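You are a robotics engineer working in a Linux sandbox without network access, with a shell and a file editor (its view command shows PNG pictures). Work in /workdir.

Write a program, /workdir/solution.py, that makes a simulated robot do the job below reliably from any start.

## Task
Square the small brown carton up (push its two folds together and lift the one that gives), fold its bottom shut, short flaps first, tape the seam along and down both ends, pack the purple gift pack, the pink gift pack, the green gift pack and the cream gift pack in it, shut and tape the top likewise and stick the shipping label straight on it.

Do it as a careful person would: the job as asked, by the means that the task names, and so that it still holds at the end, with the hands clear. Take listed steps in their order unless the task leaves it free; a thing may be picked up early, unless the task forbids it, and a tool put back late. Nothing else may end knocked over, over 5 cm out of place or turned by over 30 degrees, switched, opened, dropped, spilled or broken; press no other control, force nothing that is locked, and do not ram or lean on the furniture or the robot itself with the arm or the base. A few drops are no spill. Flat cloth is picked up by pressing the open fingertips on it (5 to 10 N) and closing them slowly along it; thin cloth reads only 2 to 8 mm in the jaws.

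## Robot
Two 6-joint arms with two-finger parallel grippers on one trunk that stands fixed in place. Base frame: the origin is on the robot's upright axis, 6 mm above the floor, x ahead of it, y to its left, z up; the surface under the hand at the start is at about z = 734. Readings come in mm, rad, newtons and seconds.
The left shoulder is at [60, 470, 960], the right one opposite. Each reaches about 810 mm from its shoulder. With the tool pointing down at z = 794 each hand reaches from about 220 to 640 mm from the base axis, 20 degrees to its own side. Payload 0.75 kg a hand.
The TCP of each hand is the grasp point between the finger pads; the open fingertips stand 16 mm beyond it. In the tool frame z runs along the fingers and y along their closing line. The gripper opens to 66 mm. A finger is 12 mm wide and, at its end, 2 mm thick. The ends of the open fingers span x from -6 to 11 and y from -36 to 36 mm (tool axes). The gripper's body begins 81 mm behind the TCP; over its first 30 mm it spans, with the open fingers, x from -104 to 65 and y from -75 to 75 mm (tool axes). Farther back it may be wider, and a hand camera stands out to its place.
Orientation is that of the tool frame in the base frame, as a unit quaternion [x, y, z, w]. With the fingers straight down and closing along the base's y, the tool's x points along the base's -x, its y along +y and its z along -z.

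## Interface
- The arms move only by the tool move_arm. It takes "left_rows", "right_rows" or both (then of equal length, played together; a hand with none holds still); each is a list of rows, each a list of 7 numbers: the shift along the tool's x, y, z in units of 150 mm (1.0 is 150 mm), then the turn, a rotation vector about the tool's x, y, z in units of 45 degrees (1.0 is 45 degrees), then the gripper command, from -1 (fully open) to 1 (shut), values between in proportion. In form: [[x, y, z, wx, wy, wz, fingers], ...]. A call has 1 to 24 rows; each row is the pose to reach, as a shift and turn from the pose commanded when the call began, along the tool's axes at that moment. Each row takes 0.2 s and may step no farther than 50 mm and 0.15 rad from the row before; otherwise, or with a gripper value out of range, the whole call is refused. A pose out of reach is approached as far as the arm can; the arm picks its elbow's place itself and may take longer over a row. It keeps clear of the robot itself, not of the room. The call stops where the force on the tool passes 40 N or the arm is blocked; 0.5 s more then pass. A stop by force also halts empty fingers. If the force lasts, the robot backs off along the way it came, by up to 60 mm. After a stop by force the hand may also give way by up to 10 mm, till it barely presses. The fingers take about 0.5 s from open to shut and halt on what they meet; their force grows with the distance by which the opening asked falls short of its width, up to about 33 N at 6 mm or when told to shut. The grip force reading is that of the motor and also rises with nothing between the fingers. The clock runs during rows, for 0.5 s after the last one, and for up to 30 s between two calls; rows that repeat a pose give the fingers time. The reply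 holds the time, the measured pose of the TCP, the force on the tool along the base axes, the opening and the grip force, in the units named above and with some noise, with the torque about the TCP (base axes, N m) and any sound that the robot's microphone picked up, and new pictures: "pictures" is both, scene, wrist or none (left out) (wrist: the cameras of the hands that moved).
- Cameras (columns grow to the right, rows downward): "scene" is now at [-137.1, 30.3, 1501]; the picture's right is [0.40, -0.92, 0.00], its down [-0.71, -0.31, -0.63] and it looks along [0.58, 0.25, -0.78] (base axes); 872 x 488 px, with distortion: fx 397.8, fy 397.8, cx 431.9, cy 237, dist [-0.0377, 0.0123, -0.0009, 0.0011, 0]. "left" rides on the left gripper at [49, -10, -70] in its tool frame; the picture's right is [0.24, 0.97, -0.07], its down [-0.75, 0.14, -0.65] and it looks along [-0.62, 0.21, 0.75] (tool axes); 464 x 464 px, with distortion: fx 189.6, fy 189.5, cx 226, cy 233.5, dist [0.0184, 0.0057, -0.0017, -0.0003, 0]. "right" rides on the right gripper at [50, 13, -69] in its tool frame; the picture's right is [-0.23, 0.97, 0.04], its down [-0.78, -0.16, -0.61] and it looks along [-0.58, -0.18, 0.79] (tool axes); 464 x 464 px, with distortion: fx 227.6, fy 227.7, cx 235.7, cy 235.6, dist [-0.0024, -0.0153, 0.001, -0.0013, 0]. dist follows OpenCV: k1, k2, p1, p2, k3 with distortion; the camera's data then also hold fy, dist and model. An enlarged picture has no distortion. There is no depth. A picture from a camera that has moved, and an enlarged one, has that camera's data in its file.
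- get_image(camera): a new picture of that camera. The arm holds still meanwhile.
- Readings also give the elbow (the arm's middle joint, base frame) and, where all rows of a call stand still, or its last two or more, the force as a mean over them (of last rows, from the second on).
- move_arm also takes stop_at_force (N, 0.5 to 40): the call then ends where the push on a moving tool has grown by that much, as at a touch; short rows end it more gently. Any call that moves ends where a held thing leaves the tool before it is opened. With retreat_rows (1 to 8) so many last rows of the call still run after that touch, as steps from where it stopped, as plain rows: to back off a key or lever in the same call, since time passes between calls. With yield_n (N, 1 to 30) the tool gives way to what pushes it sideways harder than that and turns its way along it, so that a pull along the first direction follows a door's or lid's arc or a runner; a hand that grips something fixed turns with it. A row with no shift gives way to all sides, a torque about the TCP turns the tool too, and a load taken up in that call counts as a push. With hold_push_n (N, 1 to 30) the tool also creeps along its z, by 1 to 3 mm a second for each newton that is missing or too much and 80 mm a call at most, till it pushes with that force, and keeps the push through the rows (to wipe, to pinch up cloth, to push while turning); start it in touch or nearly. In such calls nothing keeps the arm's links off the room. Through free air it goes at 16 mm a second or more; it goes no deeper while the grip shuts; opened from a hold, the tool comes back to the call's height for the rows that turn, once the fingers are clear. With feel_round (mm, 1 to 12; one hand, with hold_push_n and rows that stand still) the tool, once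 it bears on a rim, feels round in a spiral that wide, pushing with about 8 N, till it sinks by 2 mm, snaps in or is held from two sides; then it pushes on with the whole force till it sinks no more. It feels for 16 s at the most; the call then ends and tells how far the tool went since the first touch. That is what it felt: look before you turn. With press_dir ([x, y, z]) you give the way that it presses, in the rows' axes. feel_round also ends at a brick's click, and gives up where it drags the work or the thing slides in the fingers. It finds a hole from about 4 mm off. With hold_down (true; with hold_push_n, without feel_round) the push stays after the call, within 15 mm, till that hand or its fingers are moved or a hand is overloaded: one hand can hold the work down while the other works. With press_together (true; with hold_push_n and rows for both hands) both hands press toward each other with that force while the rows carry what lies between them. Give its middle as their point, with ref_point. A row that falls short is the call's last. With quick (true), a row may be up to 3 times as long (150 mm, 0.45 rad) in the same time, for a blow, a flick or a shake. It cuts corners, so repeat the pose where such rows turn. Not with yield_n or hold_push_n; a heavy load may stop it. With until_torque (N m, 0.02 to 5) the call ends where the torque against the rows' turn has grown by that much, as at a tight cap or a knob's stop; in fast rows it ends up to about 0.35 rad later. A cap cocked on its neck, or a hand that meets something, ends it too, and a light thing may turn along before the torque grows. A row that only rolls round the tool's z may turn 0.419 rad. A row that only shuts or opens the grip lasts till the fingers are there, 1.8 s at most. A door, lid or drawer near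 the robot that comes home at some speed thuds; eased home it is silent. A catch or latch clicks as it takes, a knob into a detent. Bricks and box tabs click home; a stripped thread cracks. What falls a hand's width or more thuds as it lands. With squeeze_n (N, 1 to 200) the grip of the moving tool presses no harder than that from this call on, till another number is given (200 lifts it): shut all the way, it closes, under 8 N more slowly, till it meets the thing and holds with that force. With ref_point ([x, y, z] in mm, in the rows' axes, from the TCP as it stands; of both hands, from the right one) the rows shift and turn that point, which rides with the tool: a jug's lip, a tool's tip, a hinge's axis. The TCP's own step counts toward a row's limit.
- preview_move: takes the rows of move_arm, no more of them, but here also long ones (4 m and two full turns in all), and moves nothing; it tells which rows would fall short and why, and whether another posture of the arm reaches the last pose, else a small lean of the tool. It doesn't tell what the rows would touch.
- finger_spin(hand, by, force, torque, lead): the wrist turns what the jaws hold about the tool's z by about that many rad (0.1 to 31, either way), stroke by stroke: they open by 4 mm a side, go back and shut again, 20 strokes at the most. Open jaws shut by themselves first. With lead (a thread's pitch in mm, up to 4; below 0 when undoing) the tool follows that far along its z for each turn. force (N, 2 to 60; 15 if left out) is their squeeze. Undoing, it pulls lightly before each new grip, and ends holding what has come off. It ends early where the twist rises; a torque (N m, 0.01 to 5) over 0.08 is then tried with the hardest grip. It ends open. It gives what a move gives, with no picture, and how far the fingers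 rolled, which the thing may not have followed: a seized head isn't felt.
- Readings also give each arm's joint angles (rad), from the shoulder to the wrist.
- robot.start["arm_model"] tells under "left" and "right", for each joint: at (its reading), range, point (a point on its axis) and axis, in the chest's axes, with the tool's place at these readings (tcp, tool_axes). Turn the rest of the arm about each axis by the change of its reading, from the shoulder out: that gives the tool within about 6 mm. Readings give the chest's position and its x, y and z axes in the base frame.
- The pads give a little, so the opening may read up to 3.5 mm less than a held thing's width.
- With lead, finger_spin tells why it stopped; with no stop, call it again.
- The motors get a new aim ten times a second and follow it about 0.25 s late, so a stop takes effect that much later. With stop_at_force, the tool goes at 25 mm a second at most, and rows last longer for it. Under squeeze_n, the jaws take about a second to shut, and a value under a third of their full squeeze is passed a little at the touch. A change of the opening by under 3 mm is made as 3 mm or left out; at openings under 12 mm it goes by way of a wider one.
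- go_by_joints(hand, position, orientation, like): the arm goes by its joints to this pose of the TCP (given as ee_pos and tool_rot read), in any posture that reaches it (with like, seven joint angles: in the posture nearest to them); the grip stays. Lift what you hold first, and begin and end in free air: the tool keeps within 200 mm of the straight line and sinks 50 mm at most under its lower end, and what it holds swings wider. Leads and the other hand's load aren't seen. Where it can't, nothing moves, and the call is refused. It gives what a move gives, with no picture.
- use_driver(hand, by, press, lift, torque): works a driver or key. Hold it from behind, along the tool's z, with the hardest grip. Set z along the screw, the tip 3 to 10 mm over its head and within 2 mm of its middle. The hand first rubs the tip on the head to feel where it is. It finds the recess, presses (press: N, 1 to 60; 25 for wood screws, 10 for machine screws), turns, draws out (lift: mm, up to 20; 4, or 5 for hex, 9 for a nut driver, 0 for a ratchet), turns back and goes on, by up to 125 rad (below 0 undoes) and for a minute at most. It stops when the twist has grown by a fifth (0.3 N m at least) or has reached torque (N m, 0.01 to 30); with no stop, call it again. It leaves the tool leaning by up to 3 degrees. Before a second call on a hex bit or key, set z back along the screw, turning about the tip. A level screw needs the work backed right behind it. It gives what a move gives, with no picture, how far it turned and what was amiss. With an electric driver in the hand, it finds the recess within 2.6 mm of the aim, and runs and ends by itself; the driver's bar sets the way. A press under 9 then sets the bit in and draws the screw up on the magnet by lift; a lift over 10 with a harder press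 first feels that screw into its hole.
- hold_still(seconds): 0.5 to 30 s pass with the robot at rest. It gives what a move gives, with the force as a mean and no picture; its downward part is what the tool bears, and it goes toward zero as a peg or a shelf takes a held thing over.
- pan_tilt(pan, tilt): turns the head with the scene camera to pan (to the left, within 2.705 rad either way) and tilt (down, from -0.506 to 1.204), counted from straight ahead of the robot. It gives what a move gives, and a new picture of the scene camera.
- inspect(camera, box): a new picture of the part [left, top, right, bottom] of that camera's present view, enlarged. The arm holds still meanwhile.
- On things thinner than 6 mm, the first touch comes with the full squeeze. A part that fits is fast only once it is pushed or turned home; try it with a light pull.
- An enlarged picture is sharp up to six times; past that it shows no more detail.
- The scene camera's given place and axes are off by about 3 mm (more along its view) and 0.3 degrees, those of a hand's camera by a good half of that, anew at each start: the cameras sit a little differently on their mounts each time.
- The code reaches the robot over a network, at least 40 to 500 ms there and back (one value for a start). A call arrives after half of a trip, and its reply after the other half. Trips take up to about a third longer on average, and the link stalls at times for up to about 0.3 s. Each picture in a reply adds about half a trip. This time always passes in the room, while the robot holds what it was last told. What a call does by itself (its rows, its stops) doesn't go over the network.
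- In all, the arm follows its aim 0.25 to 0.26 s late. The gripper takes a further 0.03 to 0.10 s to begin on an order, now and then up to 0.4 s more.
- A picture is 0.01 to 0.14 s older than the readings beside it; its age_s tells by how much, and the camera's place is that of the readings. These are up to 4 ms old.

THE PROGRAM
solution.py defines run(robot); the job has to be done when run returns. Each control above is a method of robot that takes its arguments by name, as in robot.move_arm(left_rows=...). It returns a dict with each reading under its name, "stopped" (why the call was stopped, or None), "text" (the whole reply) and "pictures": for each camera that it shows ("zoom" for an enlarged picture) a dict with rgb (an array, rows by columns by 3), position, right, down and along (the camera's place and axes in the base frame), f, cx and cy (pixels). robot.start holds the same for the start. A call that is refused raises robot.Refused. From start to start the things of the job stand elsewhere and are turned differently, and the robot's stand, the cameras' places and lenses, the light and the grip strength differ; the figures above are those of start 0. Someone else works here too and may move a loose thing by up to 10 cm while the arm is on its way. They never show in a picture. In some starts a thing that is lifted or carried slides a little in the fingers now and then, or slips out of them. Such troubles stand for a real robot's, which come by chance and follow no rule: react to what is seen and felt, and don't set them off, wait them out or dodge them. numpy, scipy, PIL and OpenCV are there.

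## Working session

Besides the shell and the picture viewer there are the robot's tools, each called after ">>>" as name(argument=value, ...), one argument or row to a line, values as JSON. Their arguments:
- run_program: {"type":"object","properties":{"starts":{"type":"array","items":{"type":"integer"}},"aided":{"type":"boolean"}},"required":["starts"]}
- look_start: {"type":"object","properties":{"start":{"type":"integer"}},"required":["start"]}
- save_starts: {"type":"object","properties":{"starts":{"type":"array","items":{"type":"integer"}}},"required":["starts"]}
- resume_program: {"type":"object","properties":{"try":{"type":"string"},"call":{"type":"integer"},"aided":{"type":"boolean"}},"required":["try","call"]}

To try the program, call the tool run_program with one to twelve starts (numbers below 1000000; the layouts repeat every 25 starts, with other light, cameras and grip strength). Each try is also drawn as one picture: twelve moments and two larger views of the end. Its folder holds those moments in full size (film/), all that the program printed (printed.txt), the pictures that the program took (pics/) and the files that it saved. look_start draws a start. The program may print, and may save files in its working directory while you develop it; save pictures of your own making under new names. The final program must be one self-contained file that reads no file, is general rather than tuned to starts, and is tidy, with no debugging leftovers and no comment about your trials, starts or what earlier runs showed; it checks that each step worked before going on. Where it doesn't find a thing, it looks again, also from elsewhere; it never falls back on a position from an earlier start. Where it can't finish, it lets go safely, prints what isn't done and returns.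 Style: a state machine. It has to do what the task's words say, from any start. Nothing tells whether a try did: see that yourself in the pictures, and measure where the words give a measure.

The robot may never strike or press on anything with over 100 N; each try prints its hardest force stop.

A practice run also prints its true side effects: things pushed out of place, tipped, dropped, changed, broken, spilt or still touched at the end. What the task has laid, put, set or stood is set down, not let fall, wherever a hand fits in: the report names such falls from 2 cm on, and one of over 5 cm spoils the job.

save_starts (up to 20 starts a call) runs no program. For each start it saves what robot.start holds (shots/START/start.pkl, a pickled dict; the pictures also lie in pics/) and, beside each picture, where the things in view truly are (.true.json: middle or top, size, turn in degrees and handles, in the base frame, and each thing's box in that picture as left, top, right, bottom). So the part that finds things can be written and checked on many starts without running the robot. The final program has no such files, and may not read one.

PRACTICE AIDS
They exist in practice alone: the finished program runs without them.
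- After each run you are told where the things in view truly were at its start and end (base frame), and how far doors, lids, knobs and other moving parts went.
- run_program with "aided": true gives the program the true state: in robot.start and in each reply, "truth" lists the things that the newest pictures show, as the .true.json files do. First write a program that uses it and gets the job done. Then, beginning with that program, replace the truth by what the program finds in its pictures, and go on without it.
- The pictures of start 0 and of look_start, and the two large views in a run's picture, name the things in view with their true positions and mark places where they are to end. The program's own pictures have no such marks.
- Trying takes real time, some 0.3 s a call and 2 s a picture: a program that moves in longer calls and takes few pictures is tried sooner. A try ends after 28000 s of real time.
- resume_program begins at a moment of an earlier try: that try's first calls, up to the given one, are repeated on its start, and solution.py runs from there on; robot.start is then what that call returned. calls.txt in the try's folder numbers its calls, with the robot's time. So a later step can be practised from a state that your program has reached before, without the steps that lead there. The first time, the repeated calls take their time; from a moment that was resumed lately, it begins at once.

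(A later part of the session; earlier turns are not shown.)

View /workdir/v/a.png

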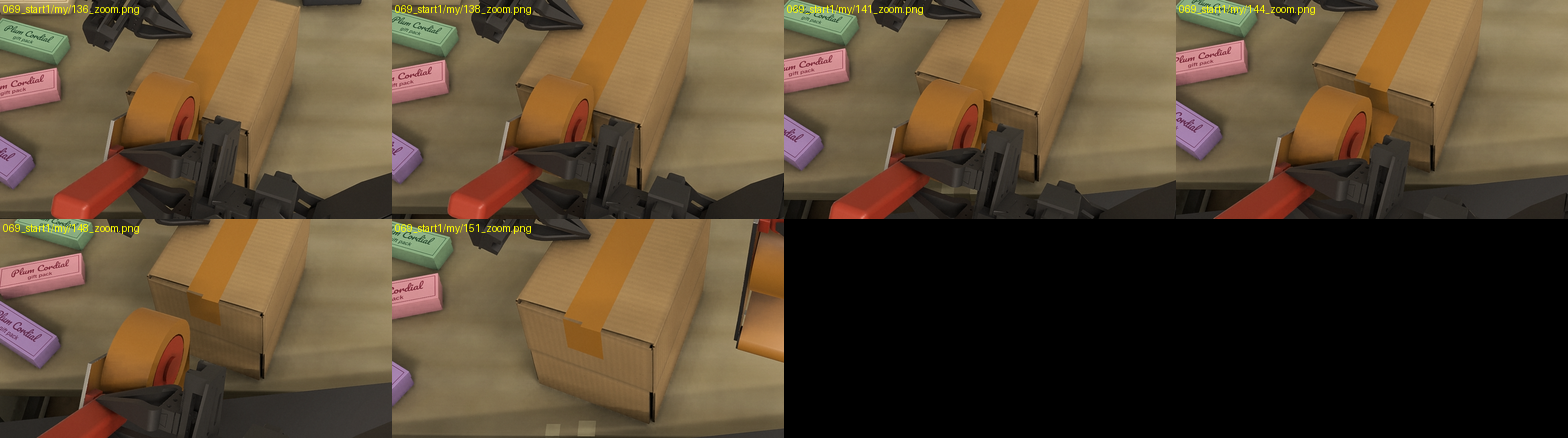

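```bash
cd /workdir; ls; wc -l src/* dev/* tools/*
```

```text
dev
pics
runs
shots
solution.py
src
start0
tools
v
     98 src/a_geometry.py
    223 src/b_arms.py
    157 src/c_vision.py
     39 src/d_carton.py
      0 dev/__pycache__
     11 dev/an1.py
     14 dev/an2.py
     12 dev/an3.py
     85 dev/h.py
    125 dev/lib.py
    538 dev/x.py
     38 tools/dry.py
      4 tools/f.sh
      7 tools/j.py
     12 tools/k.py
     14 tools/lay.py
     15 tools/mont.py
      3 tools/o.sh
     23 tools/truepose.py
      5 tools/v.sh
   1423 totalwc: dev/__pycache__: Is a directory
```

```bash
cd /workdir; cat src/a_geometry.py src/b_arms.py
```

```text
import math
import re

import cv2
import numpy as np
from scipy import ndimage
from scipy.optimize import least_squares
from scipy.spatial.transform import Rotation

X, Y, Z = np.eye(3)
OPEN, SHUT = -1.0, 1.0


# ---------------------------------------------------------------- geometry

def vec(*values):
    return np.array(values, float)


def unit(v):
    v = np.asarray(v, float)
    return v / np.linalg.norm(v, axis=-1, keepdims=True)


def cos(degrees):
    return math.cos(math.radians(degrees))


def sin(degrees):
    return math.sin(math.radians(degrees))


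def heading(v):
    return math.degrees(math.atan2(v[1], v[0]))


def wrapped(angle, period=360.0):
    return (angle + period / 2) % period - period / 2


def turn(axis, degrees):
    return from_rotvec(unit(axis) * math.radians(degrees))


def from_rotvec(v):
    return cv2.Rodrigues(np.asarray(v, float))[0]


def rotvec(matrix):
    return Rotation.from_matrix(matrix).as_rotvec()


def aim(z, x=None, y=None):
    """Axes with the given z, and with x or y as near as can be to the given one."""
    z = unit(z)
    if x is None:
        x = np.cross(y, z)
    x = unit(x - z * (z @ x))
    return np.column_stack([x, np.cross(z, x), z])


class Pose:
    """A frame: its origin p (mm) and its axes, the columns of R."""

    def __init__(self, p=(0, 0, 0), R=None):
        self.p = np.array(p, float)
        self.R = np.eye(3) if R is None else np.array(R, float)

    @staticmethod
    def placing(local, at, R):
        """The frame with axes R whose point `local` lies at `at`."""
        return Pose(at - R @ np.asarray(local, float), R)

    def __matmul__(self, other):
        if isinstance(other, Pose):
            return Pose(self.p + self.R @ other.p, self.R @ other.R)
        return np.asarray(other, float) @ self.R.T + self.p

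    def inverse(self):
        return Pose(-self.R.T @ self.p, self.R.T)

    def shifted(self, by):
        return Pose(self.p + by, self.R)

    def turned(self, axis, degrees, about=None):
        about = self.p if about is None else about
        R = turn(axis, degrees)
        return Pose(about + R @ (self.p - about), R @ self.R)

    def toward(self, other, part):
        return Pose(self.p + part * (other.p - self.p),
                    self.R @ from_rotvec(part * rotvec(self.R.T @ other.R)))

    def gap(self, other):
        """Distance (mm) and angle (rad) to another frame."""
        return np.linalg.norm(other.p - self.p), np.linalg.norm(rotvec(self.R.T @ other.R))


# ---------------------------------------------------------------- arms

class Trouble(Exception):
    """A step did not work."""


class Arm:
    """One arm: its kinematics, the zero errors and the lag of its joints, and its commanded pose."""

    UPPER, FORE, HAND, CROOK = 305.8, 300.0, 199.7, 0.1959
    LOW = vec(-3.05, -1.81, 0.22, -3.05, -1.83, -3.05)
    HIGH = vec(3.05, 1.22, 3.10, 3.05, 2.19, 3.05)
    LAG = vec(0.004, 0.001, 0.001, 0.004, 0.005, 0.004)
    SOFT = vec(0.0, 5.5, 3.0, 15.0, 10.0, 40.0) * 1e-6
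    load = 0.0

    def __init__(self, side, reply):
        self.side = side
        sign = -1.0 if side == "left" else 1.0
        self.signs = vec(sign, 1, 1, sign, 1, sign)
        self.shoulder = vec(60, -470 * sign, 960)
        self.zero = np.zeros(6)
        self.grip = OPEN
        self.read(reply)
        self.command = self.reading

    def read(self, reply):
        quaternion = reply[self.side + "_tool_rot"]
        self.reading = Pose(reply[self.side + "_ee_pos"], Rotation.from_quat(quaternion).as_matrix())
        self.motors = self.solve(self.reading, np.delete(reply[self.side + "_joint angles"], 2))
        self.force = np.array(reply[self.side + "_force"])
        self.torque = np.array(reply[self.side + "_wrist_torque"])
        self.width = reply[self.side + "_width"]

    @property
    def joints(self):
        return self.motors + self.zero

    @property
    def pose(self):
        return self.forward(self.joints)

    def chain(self, joints):
        """The frames of the upper arm, the forearm, the wrist and the tool."""
        q = joints * self.signs
        waist = from_rotvec(Z * q[0])
        upper = Pose(self.shoulder, waist @ from_rotvec(Y * (q[1] + self.CROOK)))
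        fore = Pose(upper @ (0, 0, self.UPPER), waist @ from_rotvec(Y * (q[1] + q[2])) @ from_rotvec(Z * q[3]))
        wrist = fore @ Pose((0, 0, self.FORE), from_rotvec(Y * q[4]))
        return upper, fore, wrist, wrist @ Pose((0, 0, self.HAND), from_rotvec(Z * q[5]))

    def forward(self, joints):
        return self.chain(joints)[-1]

    def droop(self, joints):
        """How far the joints sag under the arm's weight and its load, and how far friction holds them back."""
        upper, fore, wrist, tool = self.chain(joints)
        axes = np.array([Z, upper.R[:, 1], upper.R[:, 1], fore.R[:, 2], fore.R[:, 1], tool.R[:, 2]])
        origins = np.array([upper.p, upper.p, fore.p, wrist.p, wrist.p, wrist.p])

        def levers(point):
            return np.cross(axes, point - origins)[:, 2] * self.signs * self.SOFT

        own = (4.5 * levers(wrist.p) + 3.6 * levers(tool.p)) * vec(1, 1, 0.8, 0.2, 0.2, 0)
        held = self.load * levers(tool @ (-60, 0, 20))
        return 0.85 * own + held, self.LAG + 0.9 * np.abs(own) + 0.25 * np.abs(held)

    def postures(self, pose):
        """The joint angles for a pose, with the wrist bent either way."""
        w = pose.p - self.HAND * pose.R[:, 2] - self.shoulder
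        a, b = self.UPPER, self.FORE
        bend = math.acos(np.clip((w @ w - a * a - b * b) / (2 * a * b), -1, 1))
        lean = math.atan2(math.hypot(w[0], w[1]), w[2]) - math.atan2(b * math.sin(bend), a + b * math.cos(bend))
        base = [math.atan2(w[1], w[0]), lean - self.CROOK, bend + self.CROOK]
        M = (from_rotvec(Z * base[0]) @ from_rotvec(Y * (lean + bend))).T @ pose.R
        wrist = vec(math.atan2(M[1, 2], M[0, 2]), math.acos(np.clip(M[2, 2], -1, 1)), math.atan2(M[2, 1], -M[2, 0]))
        flipped = wrapped(vec(wrist[0] + math.pi, -wrist[1], wrist[2] + math.pi), 2 * math.pi)
        return [np.r_[base, q] * self.signs for q in (wrist, flipped)]

    def solve(self, pose, near):
        """The joint angles for a pose, in the posture nearest to `near`."""
        both = [near + wrapped(q - near, 2 * math.pi) for q in self.postures(pose)]
        return min(both, key=lambda q: np.abs(q - near).sum())

    def leeway(self, way, joints):
        """How far (rad) the joints stay from their ends on a way that begins with these angles."""
        track = [joints]
        for a, b in zip(way, way[1:]):
            count = math.ceil((np.array(a.gap(b)) / (30.0, 0.12)).max())
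            for k in range(count):
                track.append(self.solve(a.toward(b, (k + 1) / count), track[-1]))
        track = np.array(track) - self.zero
        jerk = np.abs(np.diff(track, axis=0)).max(initial=0.0)
        return min((track - self.LOW).min(), (self.HIGH - track).min(), 0.9 - jerk)

    def best(self, ways):
        """Of several ways, the one that suits the arm best, the posture to begin in, and its leeway."""
        options = [(way, q, self.leeway(way, q)) for way in ways for q in self.postures(way[0])]
        return max(options, key=lambda o: min(o[2], 0.25) - 0.01 * np.abs(o[1] - self.joints).sum())

    def commands(self, poses):
        """Poses to command so that the lagging joints pass through the given ones."""
        q = self.joints
        lead = self.solve(self.command, self.motors) - self.motors
        out = []
        for pose in poses:
            step = self.solve(pose, q) - q
            q = q + step
            sag, lag = self.droop(q)
            full = sag + np.sign(step) * lag
            lead = sag + (lead - sag) * np.exp(-np.abs(step).max() / 0.08)
            span = np.where((full - lead) * step > 0, 0.004, 0.05)
            lead = lead + (full - lead) * (1 - np.exp(-np.abs(step) / span))
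            out.append(self.forward(q - self.zero + lead))
        return out

    def rows(self, commands, grips):
        back = self.command.inverse()
        steps = [back @ pose for pose in commands]
        return [[*(s.p / 150).tolist(), *(rotvec(s.R) / (math.pi / 4)).tolist(), float(g)] for s, g in zip(steps, grips)]

    def halted(self, on_line, commands):
        """Work out what is commanded after a stop."""
        self.command = self.reading
        if on_line and len(commands) > 1:
            along = commands[-1].p - commands[-2].p
            part = (self.reading.p - commands[-1].p) @ along / max(along @ along, 1e-6)
            self.command = commands[-1].shifted(part * along)


class Rig:
    """The robot's controls, in terms of poses in the base frame."""

    def __init__(self, robot):
        self.robot = robot
        self.left, self.right = Arm("left", robot.start), Arm("right", robot.start)
        self.arms = {"left": self.left, "right": self.right}
        self.scene = robot.start["pictures"].get("scene")

    def call(self, name, **arguments):
        reply = getattr(self.robot, name)(**arguments)
        if "left_ee_pos" in reply:
            self.left.read(reply)
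            self.right.read(reply)
        self.scene = reply.get("pictures", {}).get("scene", self.scene)
        return reply

    def move(self, ways, mm=35.0, rad=0.12, grip=None, **options):
        """Move arms through their lists of poses, in step. False if the move was stopped."""
        ways = {arm: [arm.pose] + (way if isinstance(way, list) else [way]) for arm, way in ways.items()}
        tracks = {arm: [] for arm in ways}
        for leg in range(len(next(iter(ways.values()))) - 1):
            gaps = np.array([way[leg].gap(way[leg + 1]) for way in ways.values()])
            count = max(1, math.ceil((gaps / (mm, rad)).max()))
            for arm, way in ways.items():
                tracks[arm] += [way[leg].toward(way[leg + 1], (k + 1) / count) for k in range(count)]
        if grip is not None:
            for arm in ways:
                arm.grip = grip
        return self.play({arm: arm.commands(track) for arm, track in tracks.items()}, **options)

    def play(self, commands, ease=None, carrying=False, **options):
        """Send commanded poses as rows, split so that no row and no call is too long."""
        last = {arm: arm.command for arm in commands}
        rows = []
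        for poses in zip(*commands.values()):
            poses = dict(zip(commands, poses))
            count = math.ceil((np.array([last[a].gap(poses[a]) for a in poses]) / (45.0, 0.14)).max()) or 1
            rows += [{a: last[a].toward(poses[a], (k + 1) / count) for a in poses} for k in range(count)]
            last = poses
        while rows:
            part, arguments = rows[:24], {}
            for arm in commands:
                grips = np.linspace(arm.grip, arm.grip if ease is None else ease, len(rows) + 1)[1:25]
                arguments[arm.side + "_rows"] = arm.rows([row[arm] for row in part], grips)
                arm.grip = grips[-1]
            reply = self.call("move_arm", **arguments, **options)
            why = reply["stopped"] or ""
            if why or "out of reach" in reply["text"]:
                done = int(next(iter(re.findall(r"in row (\d+)", why)), len(part)))
                for arm in self.arms.values():
                    arm.halted("row's line" in why, [arm.command] + [row[arm] for row in part[:done] if arm in row])
                if carrying or "left the tool" not in why:
                    return False
                rest = rows[done:] or rows[-1:]
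                return self.play({arm: [row[arm] for row in rest] for arm in commands}, ease, **options)
            for arm in commands:
                arm.command = part[-1][arm]
            rows = rows[24:]
        return True

    def settle(self, goals, within=1.5, tries=3):
        """Correct what is left between the arms and their goals."""
        for _ in range(tries):
            off = {arm: goal for arm, goal in goals.items() if arm.pose.gap(goal)[0] > within}
            if off:
                self.move(off)

    def fingers(self, arm, grip, **options):
        arm.grip = grip
        self.play({arm: [arm.command] * 2}, **options)

    def swing(self, arm, joints):
        """Go by the joints, through free air."""
        pose = arm.forward(joints - arm.zero)
        reply = self.call("go_by_joints", hand=arm.side, position=pose.p.tolist(),
                          orientation=Rotation.from_matrix(pose.R).as_quat().tolist(),
                          like=np.insert(joints - arm.zero, 2, 0.0).tolist())
        arm.command = arm.reading if reply["stopped"] else pose

    def begin(self, arm, *ways):
        """Swing to the beginning of the way that suits the arm best, and give that way."""
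        way, joints, leeway = arm.best(ways)
        if leeway < 0:
            raise Trouble(f"the {arm.side} hand does not reach there")
        self.swing(arm, joints)
        return way

    def touch(self, arm, by, force=10.0):
        """Go slowly until the tool meets something firm. True if it did."""
        return not self.move({arm: arm.pose.shifted(by)}, mm=3.0, stop_at_force=force)
```

```bash
cd /workdir; cat src/c_vision.py src/d_carton.py dev/h.py
```

```text
# ---------------------------------------------------------------- seeing

def block(pose, size):
    """A cuboid, as the 3 x 4 matrix that maps the cube from -1 to 1 onto it."""
    return np.column_stack([pose.R * np.asarray(size) / 2, pose.p])


def level(x, y, z, yaw=0.0):
    return Pose((x, y, z), turn(Z, yaw))


class View:
    """A picture and the camera that took it."""

    OPPONENT = np.array([[0.33, 0.34, 0.33], [1.5, -1.5, 0.0], [0.5, 0.5, -1.0]], np.float32)

    def __init__(self, picture, screens=()):
        axes = np.column_stack([picture["right"], picture["down"], picture["along"]])
        self.frame = Pose(picture["position"], axes)
        self.focal = vec(picture["f"], picture.get("fy", picture["f"]))
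        self.centre = vec(picture["cx"], picture["cy"])
        self.dist = np.array(picture.get("dist", np.zeros(5)), float)
        self.tones = np.log(picture["rgb"].astype(np.float32) + 12) @ self.OPPONENT.T
        self.size = vec(*self.tones.shape[1::-1])
        self.screens = list(screens)

    def pixels(self, points):
        seen = self.frame.inverse() @ points
        x, y = (np.clip(seen[..., k] / np.maximum(seen[..., 2], 1.0), -1.6, 1.6) for k in (0, 1))
        k1, k2, p1, p2, k3 = self.dist
        r = x * x + y * y
        gain = 1 + r * (k1 + r * (k2 + r * k3))
        bent = [x * gain + 2 * p1 * x * y + p2 * (r + 2 * x * x), y * gain + 2 * p2 * x * y + p1 * (r + 2 * y * y)]
        return np.stack(bent, -1) * self.focal + self.centre

    def holds(self, pixels):
        return np.all((pixels > 4) & (pixels < self.size - 5), axis=-1)

    def scale(self, points):
        """Pixels to a millimetre at these points."""
        return self.focal[0] / np.maximum((points - self.frame.p) @ self.frame.R[:, 2], 1.0)

    def at(self, pixels, image=None):
        image = self.tones if image is None else image
        flat = pixels.reshape(-1, 2).astype(np.float32)
        padded = np.resize(flat, (len(flat) // 1024 + 1, 1024, 2))
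        values = cv2.remap(image, padded, None, cv2.INTER_LINEAR, borderMode=cv2.BORDER_REPLICATE)
        return values.reshape(-1, 3)[:len(flat)].reshape(*pixels.shape[:-1], 3)

    def sees(self, points, blocks=()):
        """Which points lie in the picture with nothing in front of them."""
        free = self.holds(self.pixels(points))
        for solid in [*blocks, *self.screens]:
            back = np.linalg.inv(solid[:, :3]).T
            bound = 1 - 0.4 / np.linalg.norm(solid[:, :3], axis=0)
            start, ray = (points - solid[:, 3]) @ back, (self.frame.p - points) @ back + 1e-9
            ends = np.stack([(-bound - start) / ray, (bound - start) / ray])
            free &= np.maximum(ends.min(0).max(-1), 0) > np.minimum(ends.max(0).min(-1), 1)
        return free

    def strips(self, segments, count):
        """Pixels along each segment, and the step of one millimetre across it."""
        ends = self.pixels(segments)
        run = ends[..., 1, :] - ends[..., 0, :] + 1e-6
        parts = (np.arange(count)[:, None] + 0.5) / count
        across = unit(run)[..., ::-1] * (1, -1) * self.scale(segments.mean(-2))[..., None]
        return ends[..., :1, :] + parts * run[..., None, :], across

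    def contrast(self, segments, blurred, width):
        """From 0 to 1: how plainly the picture has an edge along each segment."""
        along, across = self.strips(segments, 3)
        side = width * across[..., None, :]
        step = np.linalg.norm((self.at(along + side, blurred) - self.at(along - side, blurred)).mean(-2), axis=-1)
        return step / (step + 0.12) * self.holds(along[..., 1, :])

    def edges(self, segments, reach):
        """For each segment the edge within `reach` mm: its pixel, the way across it and its strength."""
        along, across = self.strips(segments, 16)
        offsets = np.linspace(-1, 1, 41) * (reach + 2 / np.linalg.norm(across, axis=-1, keepdims=True))
        profile = self.at(along[:, None] + offsets[:, :, None, None] * across[:, None, None]).mean(2)
        slope = np.linalg.norm(ndimage.gaussian_filter1d(profile, 2.0, axis=1, order=1, mode="nearest"), axis=-1)
        best = (slope * np.exp(-np.linspace(-1, 1, 41) ** 2)).argmax(1)
        rows = np.arange(len(best))
        for _ in range(4):
            near = np.clip(best[:, None] + (-1, 0, 1), 0, 40)
            best = near[rows, slope[rows[:, None], near].argmax(1)]
        step = 7 * slope[rows, best]
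        return along.mean(1) + offsets[rows, best, None] * across, across, step ** 2 / (step ** 2 + 0.05 ** 2)


class Outline:
    """The pieces of some cuboids' edges that a view shows."""

    def __init__(self, view, blocks, piece=24.0):
        owners, ends = [], []
        for index, solid in enumerate(blocks):
            for axis, half in enumerate(np.linalg.norm(solid[:, :3], axis=0)):
                cuts = np.linspace(-1, 1, round(2 * half / piece) + 1)
                for a, b in zip(cuts, cuts[1:]):
                    for corner in ((-1, -1), (-1, 1), (1, -1), (1, 1)):
                        owners.append(index)
                        ends.append([[*np.roll((end, *corner), axis), 1] for end in (a, b)])
        self.owners, self.ends = np.array(owners), np.array(ends)
        segments = self.of(blocks)
        seen = view.sees(segments.mean(1), blocks)
        sight = unit(segments.mean(1) - view.frame.p)
        seen &= np.abs((unit(segments[:, 1] - segments[:, 0]) * sight).sum(1)) < 0.95
        self.owners, self.ends = self.owners[seen], self.ends[seen]

    def of(self, blocks):
        return np.einsum("kij,kej->kei", np.array(blocks)[self.owners], self.ends)


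def search(view, builds, shifts, step):
    """Score each list of cuboids at each shift by how well its edges lie on the picture's."""
    middle = builds[0][0][:, 3] + shifts.mean(0)
    blurred = cv2.GaussianBlur(view.tones, (0, 0), max(0.6, 0.35 * step * view.scale(middle)))
    scores = []
    for blocks in builds:
        segments = Outline(view, blocks, 40.0).of(blocks)
        scores.append(view.contrast(segments + shifts[:, None, None], blurred, 0.7 * step).sum(1) / (len(segments) + 4))
    return np.array(scores)


def grid(reach_x, reach_y, step):
    xs, ys = (np.arange(-round(r / step), round(r / step) + 1) * step for r in (reach_x, reach_y))
    return np.array([(x, y, 0.0) for x in xs for y in ys])


def fit(views, build, guess, spread, reaches=(7.0, 4.0, 2.0, 1.2)):
    """Adjust the numbers that `build` turns into cuboids till their edges lie on those of the pictures.

    Gives the numbers and, for each cuboid, the share of its edges that were found."""
    numbers = guess = np.array(guess, float)
    for reach in reaches:
        blocks = build(numbers)
        outlines = [(view, Outline(view, blocks)) for view in views]
        found = [(view, line, *view.edges(line.of(blocks), reach)) for view, line in outlines if len(line.owners)]
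        if not found:
            return numbers, np.zeros(len(blocks))
        weights = np.concatenate([f[4] for f in found])

        def misses(trial):
            built = build(trial)
            return np.concatenate([((view.pixels(line.of(built)).mean(1) - spot) * across).sum(1) / (across ** 2).sum(1)
                                   for view, line, spot, across, _ in found])

        def costs(trial):
            miss = misses(trial) / (0.35 * reach)
            return np.r_[np.sign(miss) * np.sqrt(weights * np.log1p(miss ** 2)), (trial - guess) / spread]

        numbers = least_squares(costs, numbers, x_scale=spread, max_nfev=8).x
    owners = np.concatenate([f[1].owners for f in found])
    met = weights * (np.abs(misses(numbers)) < 1.0)
    return numbers, np.bincount(owners, met, len(blocks)) / (np.bincount(owners, minlength=len(blocks)) + 1)


class Carton:
    """The carton's shape. Its frame lies amid the walls, y along the long ones, z toward the upper flaps."""

    LONG, SHORT, CARD, FLAP, SLOT = 240.0, 170.0, 3.5, 86.0, 6.0
    HINGE = {"left": 47.0, "right": 47.0, "front": 50.5, "back": 50.5}

    @staticmethod
    def hinge(frame, side, corner=90.0):
        """The frame of an upper flap's crease: x along it, y inward, z up."""
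        across = vec(sin(corner), -cos(corner), 0)
        sign = 1 if side in ("right", "front") else -1
        if side in ("left", "right"):
            middle, inward = -sign * Y * Carton.LONG / 2, sign * np.cross(Z, across)
        else:
            middle, inward = -sign * across * Carton.SHORT / 2, sign * X
        axes = np.column_stack([np.cross(inward, Z), inward, Z])
        return frame @ Pose(middle - inward * Carton.CARD / 2 + Z * Carton.HINGE[side], axes)

    @staticmethod
    def blocks(frame, corner=90.0, upper=(0, 0, 0, 0), lower=0.0):
        """Four walls, four upper flaps and four lower flaps, each in the order of HINGE."""
        walls, uppers, lowers = [], [], []
        for (side, height), fold in zip(Carton.HINGE.items(), upper):
            crease = Carton.hinge(frame, side, corner)
            width = Carton.SHORT if side in ("left", "right") else Carton.LONG
            size = (width - Carton.SLOT, Carton.CARD, Carton.FLAP)
            out = Pose(Z * Carton.FLAP / 2)
            walls.append(block(crease @ Pose(-Z * height), (width, Carton.CARD, 2 * height)))
            uppers.append(block(crease @ Pose(R=turn(X, -fold)) @ out, size))
            lowers.append(block(crease @ Pose(-2 * Z * height, turn(X, 180 + lower)) @ out, size))
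        return walls + uppers + lowers

    @staticmethod
    def lying(x, y, table, yaw, corner):
        """The frame of the carton as it lies on its front wall, whose middle is at x, y."""
        middle = vec(sin(corner), -cos(corner), 0) * Carton.SHORT / 2 + X * Carton.CARD
        return level(x, y, table, yaw) @ Pose(R=aim(-X, y=Y)) @ Pose(middle)

"""development harness: loads src/*.py into one namespace and adds logging and resuming"""
import sys,os,glob,pickle,json
from PIL import Image
for _f in sorted(glob.glob('/workdir/src/*.py')): exec(compile(open(_f).read(),_f,'exec'))
from lib import proj,ray,hit,load
np.set_printoptions(precision=1,suppress=True,linewidth=200)
I=lambda x:str(np.round(x).astype(int).tolist()).replace(' ','')
class Dev(Rig):
    def __init__(s,robot,resume=None):
        sys.stdout=open('out.txt','w',buffering=1); os.makedirs('my',exist_ok=True); s.full=open('full.txt','w',buffering=1)
        s.n=0; s.T={}; s.new=[]; s.m={}; s.log={}; s.robot=robot
        if resume:
            s.log=pickle.load(open(glob.glob(f'/workdir/runs/{resume[0]}*/log.pkl')[0],'rb')); s.n=resume[1]
            s.log={k:v for k,v in s.log.items() if k<=s.n}; s.__dict__.update(pickle.loads(s.log[s.n]))
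        else: Rig.__init__(s,robot)
        for t in robot.start.get('truth') or []: s.T[t['name']]=t
    def save(s):
        d={k:v for k,v in s.__dict__.items() if k not in('robot','log','full','n')}
        d['scene']={k:(v if k!='rgb' else np.broadcast_to(np.uint8(0),v.shape)[:,:,:0]) for k,v in s.scene.items()}
        s.log[s.n]=pickle.dumps(d)
    def end(s): s.save(); pickle.dump(s.log,open('log.pkl','wb'))
    def line(s,a):
        return f"{a.side[0]} p{I(a.pose.p)} e{I(a.reading.p-a.command.p)} F{I(a.force)} w{a.width} q{I(np.degrees(a.joints))}"
    def call(s,name,**k):
        s.save(); r=Rig.call(s,name,**k); s.n+=1; s.heard=getattr(s,'heard',[])+[w for l in re.findall('heard: (.*)',r['text']) for w in l.split(', ')]
        for n,c in r.get('pictures',{}).items():
            Image.fromarray(c['rgb']).save(f'my/{s.n:03d}_{n}.png',compress_level=1)
            json.dump({**{a:(b.tolist() if hasattr(b,'tolist') else b) for a,b in c.items() if a!='rgb'},'arms':{a.side:dict(p=a.reading.p.tolist(),R=a.reading.R.tolist(),q=a.joints.tolist(),w=a.width) for a in s.arms.values()},'truth':{t['name']:t for t in r.get('truth') or []}},open(f'my/{s.n:03d}_{n}.json','w'))
        if r.get('pictures'): s.new=r.get('truth') or []
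        for t in s.new: s.T[t['name']]=t
        print(f"#{s.n} t={r.get('time_s')} {name}",*[s.line(a) for a in s.arms.values() if a.side+'_rows' in k or k.get('hand')==a.side],file=s.full)
        if name not in('inspect','get_image'):
            ex=[l[:200] for l in r['text'].split('\n') if not l.startswith(('time_s','left_','right_','chest','head pan','left joints allow','right joints allow','stops so far'))]
            if ex:
                print('   !!',ex,file=s.full)
                if not('stop_at_force' in k and len(ex)==1): print(f'#{s.n}   !!',ex)
        return r
    def show(s,tag='',*arms): print(f'#{s.n} {tag}',' | '.join(s.line(a) for a in arms or s.arms.values()))
    def snap(s,P,half=200,key='carton'):
        c=s.scene; u=proj(c,P); h=half*c['f']/np.linalg.norm(np.asarray(P)-c['position']); H,W=c['rgb'].shape[:2]
        z=s.call('inspect',camera='scene',box=[max(0,int(u[0]-h)),max(0,int(u[1]-h)),min(W-1,int(u[0]+h)),min(H-1,int(u[1]+h))])['pictures']['zoom']
        s.truth(key); return z
    def pic(s,camera): return s.call('get_image',camera=camera)['pictures'][camera]
    def truth(s,key='carton'):
        o=[]
        for t in s.new:
            if any(k in t['name'] for k in key.split('|')) and 'leaflet' not in t['name']:
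                n=t['name'].replace('small brown carton','').strip()
                if 'now' in t: o.append(f"{''.join(w[0] for w in n.split())}={t['now']:.0f}")
                elif n!='inside': o.insert(0,f"[{n} {I(t.get('centre',t.get('top')))} yaw {t.get('yaw')} tilt {t.get('tilt')}]")
        if o: print(f'#{s.n} TRUTH',' '.join(sorted(o)))
def dev(f,resume=None):
    def run(robot):
        s=Dev(robot,resume)
        try: f(s)
        except Exception:
            import traceback; print(traceback.format_exc()[-1500:])
        s.end()
    return run
def corners(s):
    """upright, bottom up: folds A,B,C,D at wall mid height, from the truth"""
    t=s.T['small brown carton']; c=vec(*t['centre']); u=-turn(Z,t['yaw'])@X; n=np.cross(u,Z)
    th=[t['now'] if 'back' not in t['name'] else 180-t['now'] for t in s.new if t['name'].endswith('wall')][0]
    e=170*(-u*cos(th)+n*sin(th)); A=c+120*u; B=c-120*u
    return A,B,B+e,A+e,th
def draw(view,blocks,rgb,col=(0,255,0),sc=1):
    im=rgb if rgb.shape[1]!=view.size[0] else cv2.resize(rgb,None,fx=sc,fy=sc)
    o=Outline(view,blocks,12.)
    for a,b in (view.pixels(o.of(blocks))+.5)*sc-.5:
        b=(a+b)/2; cv2.line(im,tuple(int(v*16) for v in a),tuple(int(v*16) for v in b),col,1,cv2.LINE_AA,4)
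    return im
def tile(ims,cols,path='/workdir/v/a.png',sc=1):
    h=max(i.shape[0] for i in ims); w=max(i.shape[1] for i in ims); o=np.zeros((h*((len(ims)-1)//cols+1),w*cols,3),np.uint8)
    for k,i in enumerate(ims): o[k//cols*h:k//cols*h+i.shape[0],k%cols*w:k%cols*w+i.shape[1]]=i
    Image.fromarray(cv2.resize(o,None,fx=sc,fy=sc,interpolation=cv2.INTER_AREA)).save(path)
def truegun(t,near=None):
    c=vec(*t['centre']); h=vec(*t['handles'][0]); best=None
    for R0 in ([near.R] if near else [turn(Z,t['yaw'])@turn(Y,a)@turn(X,t['tilt']) for a in(0,30,60)]):
        def res(v):
            R=from_rotvec(v)@R0; return np.r_[R@vec(-94,-18,-1)+c-h,wrapped(heading(R[:,0])-t['yaw'])*np.hypot(*R[:2,0])*2,(math.degrees(math.acos(np.clip(R[2,2],-1,1)))-t['tilt'])*2]
        r=least_squares(res,np.full(3,1e-3))
        if best is None or r.cost<best[0]: best=r.cost,Pose(c,from_rotvec(r.x)@R0)
    return best[1]
def loadpic(p):
    d=json.load(open(p[:-4]+'.json')); d['rgb']=np.array(Image.open(p).convert('RGB')); return d
```

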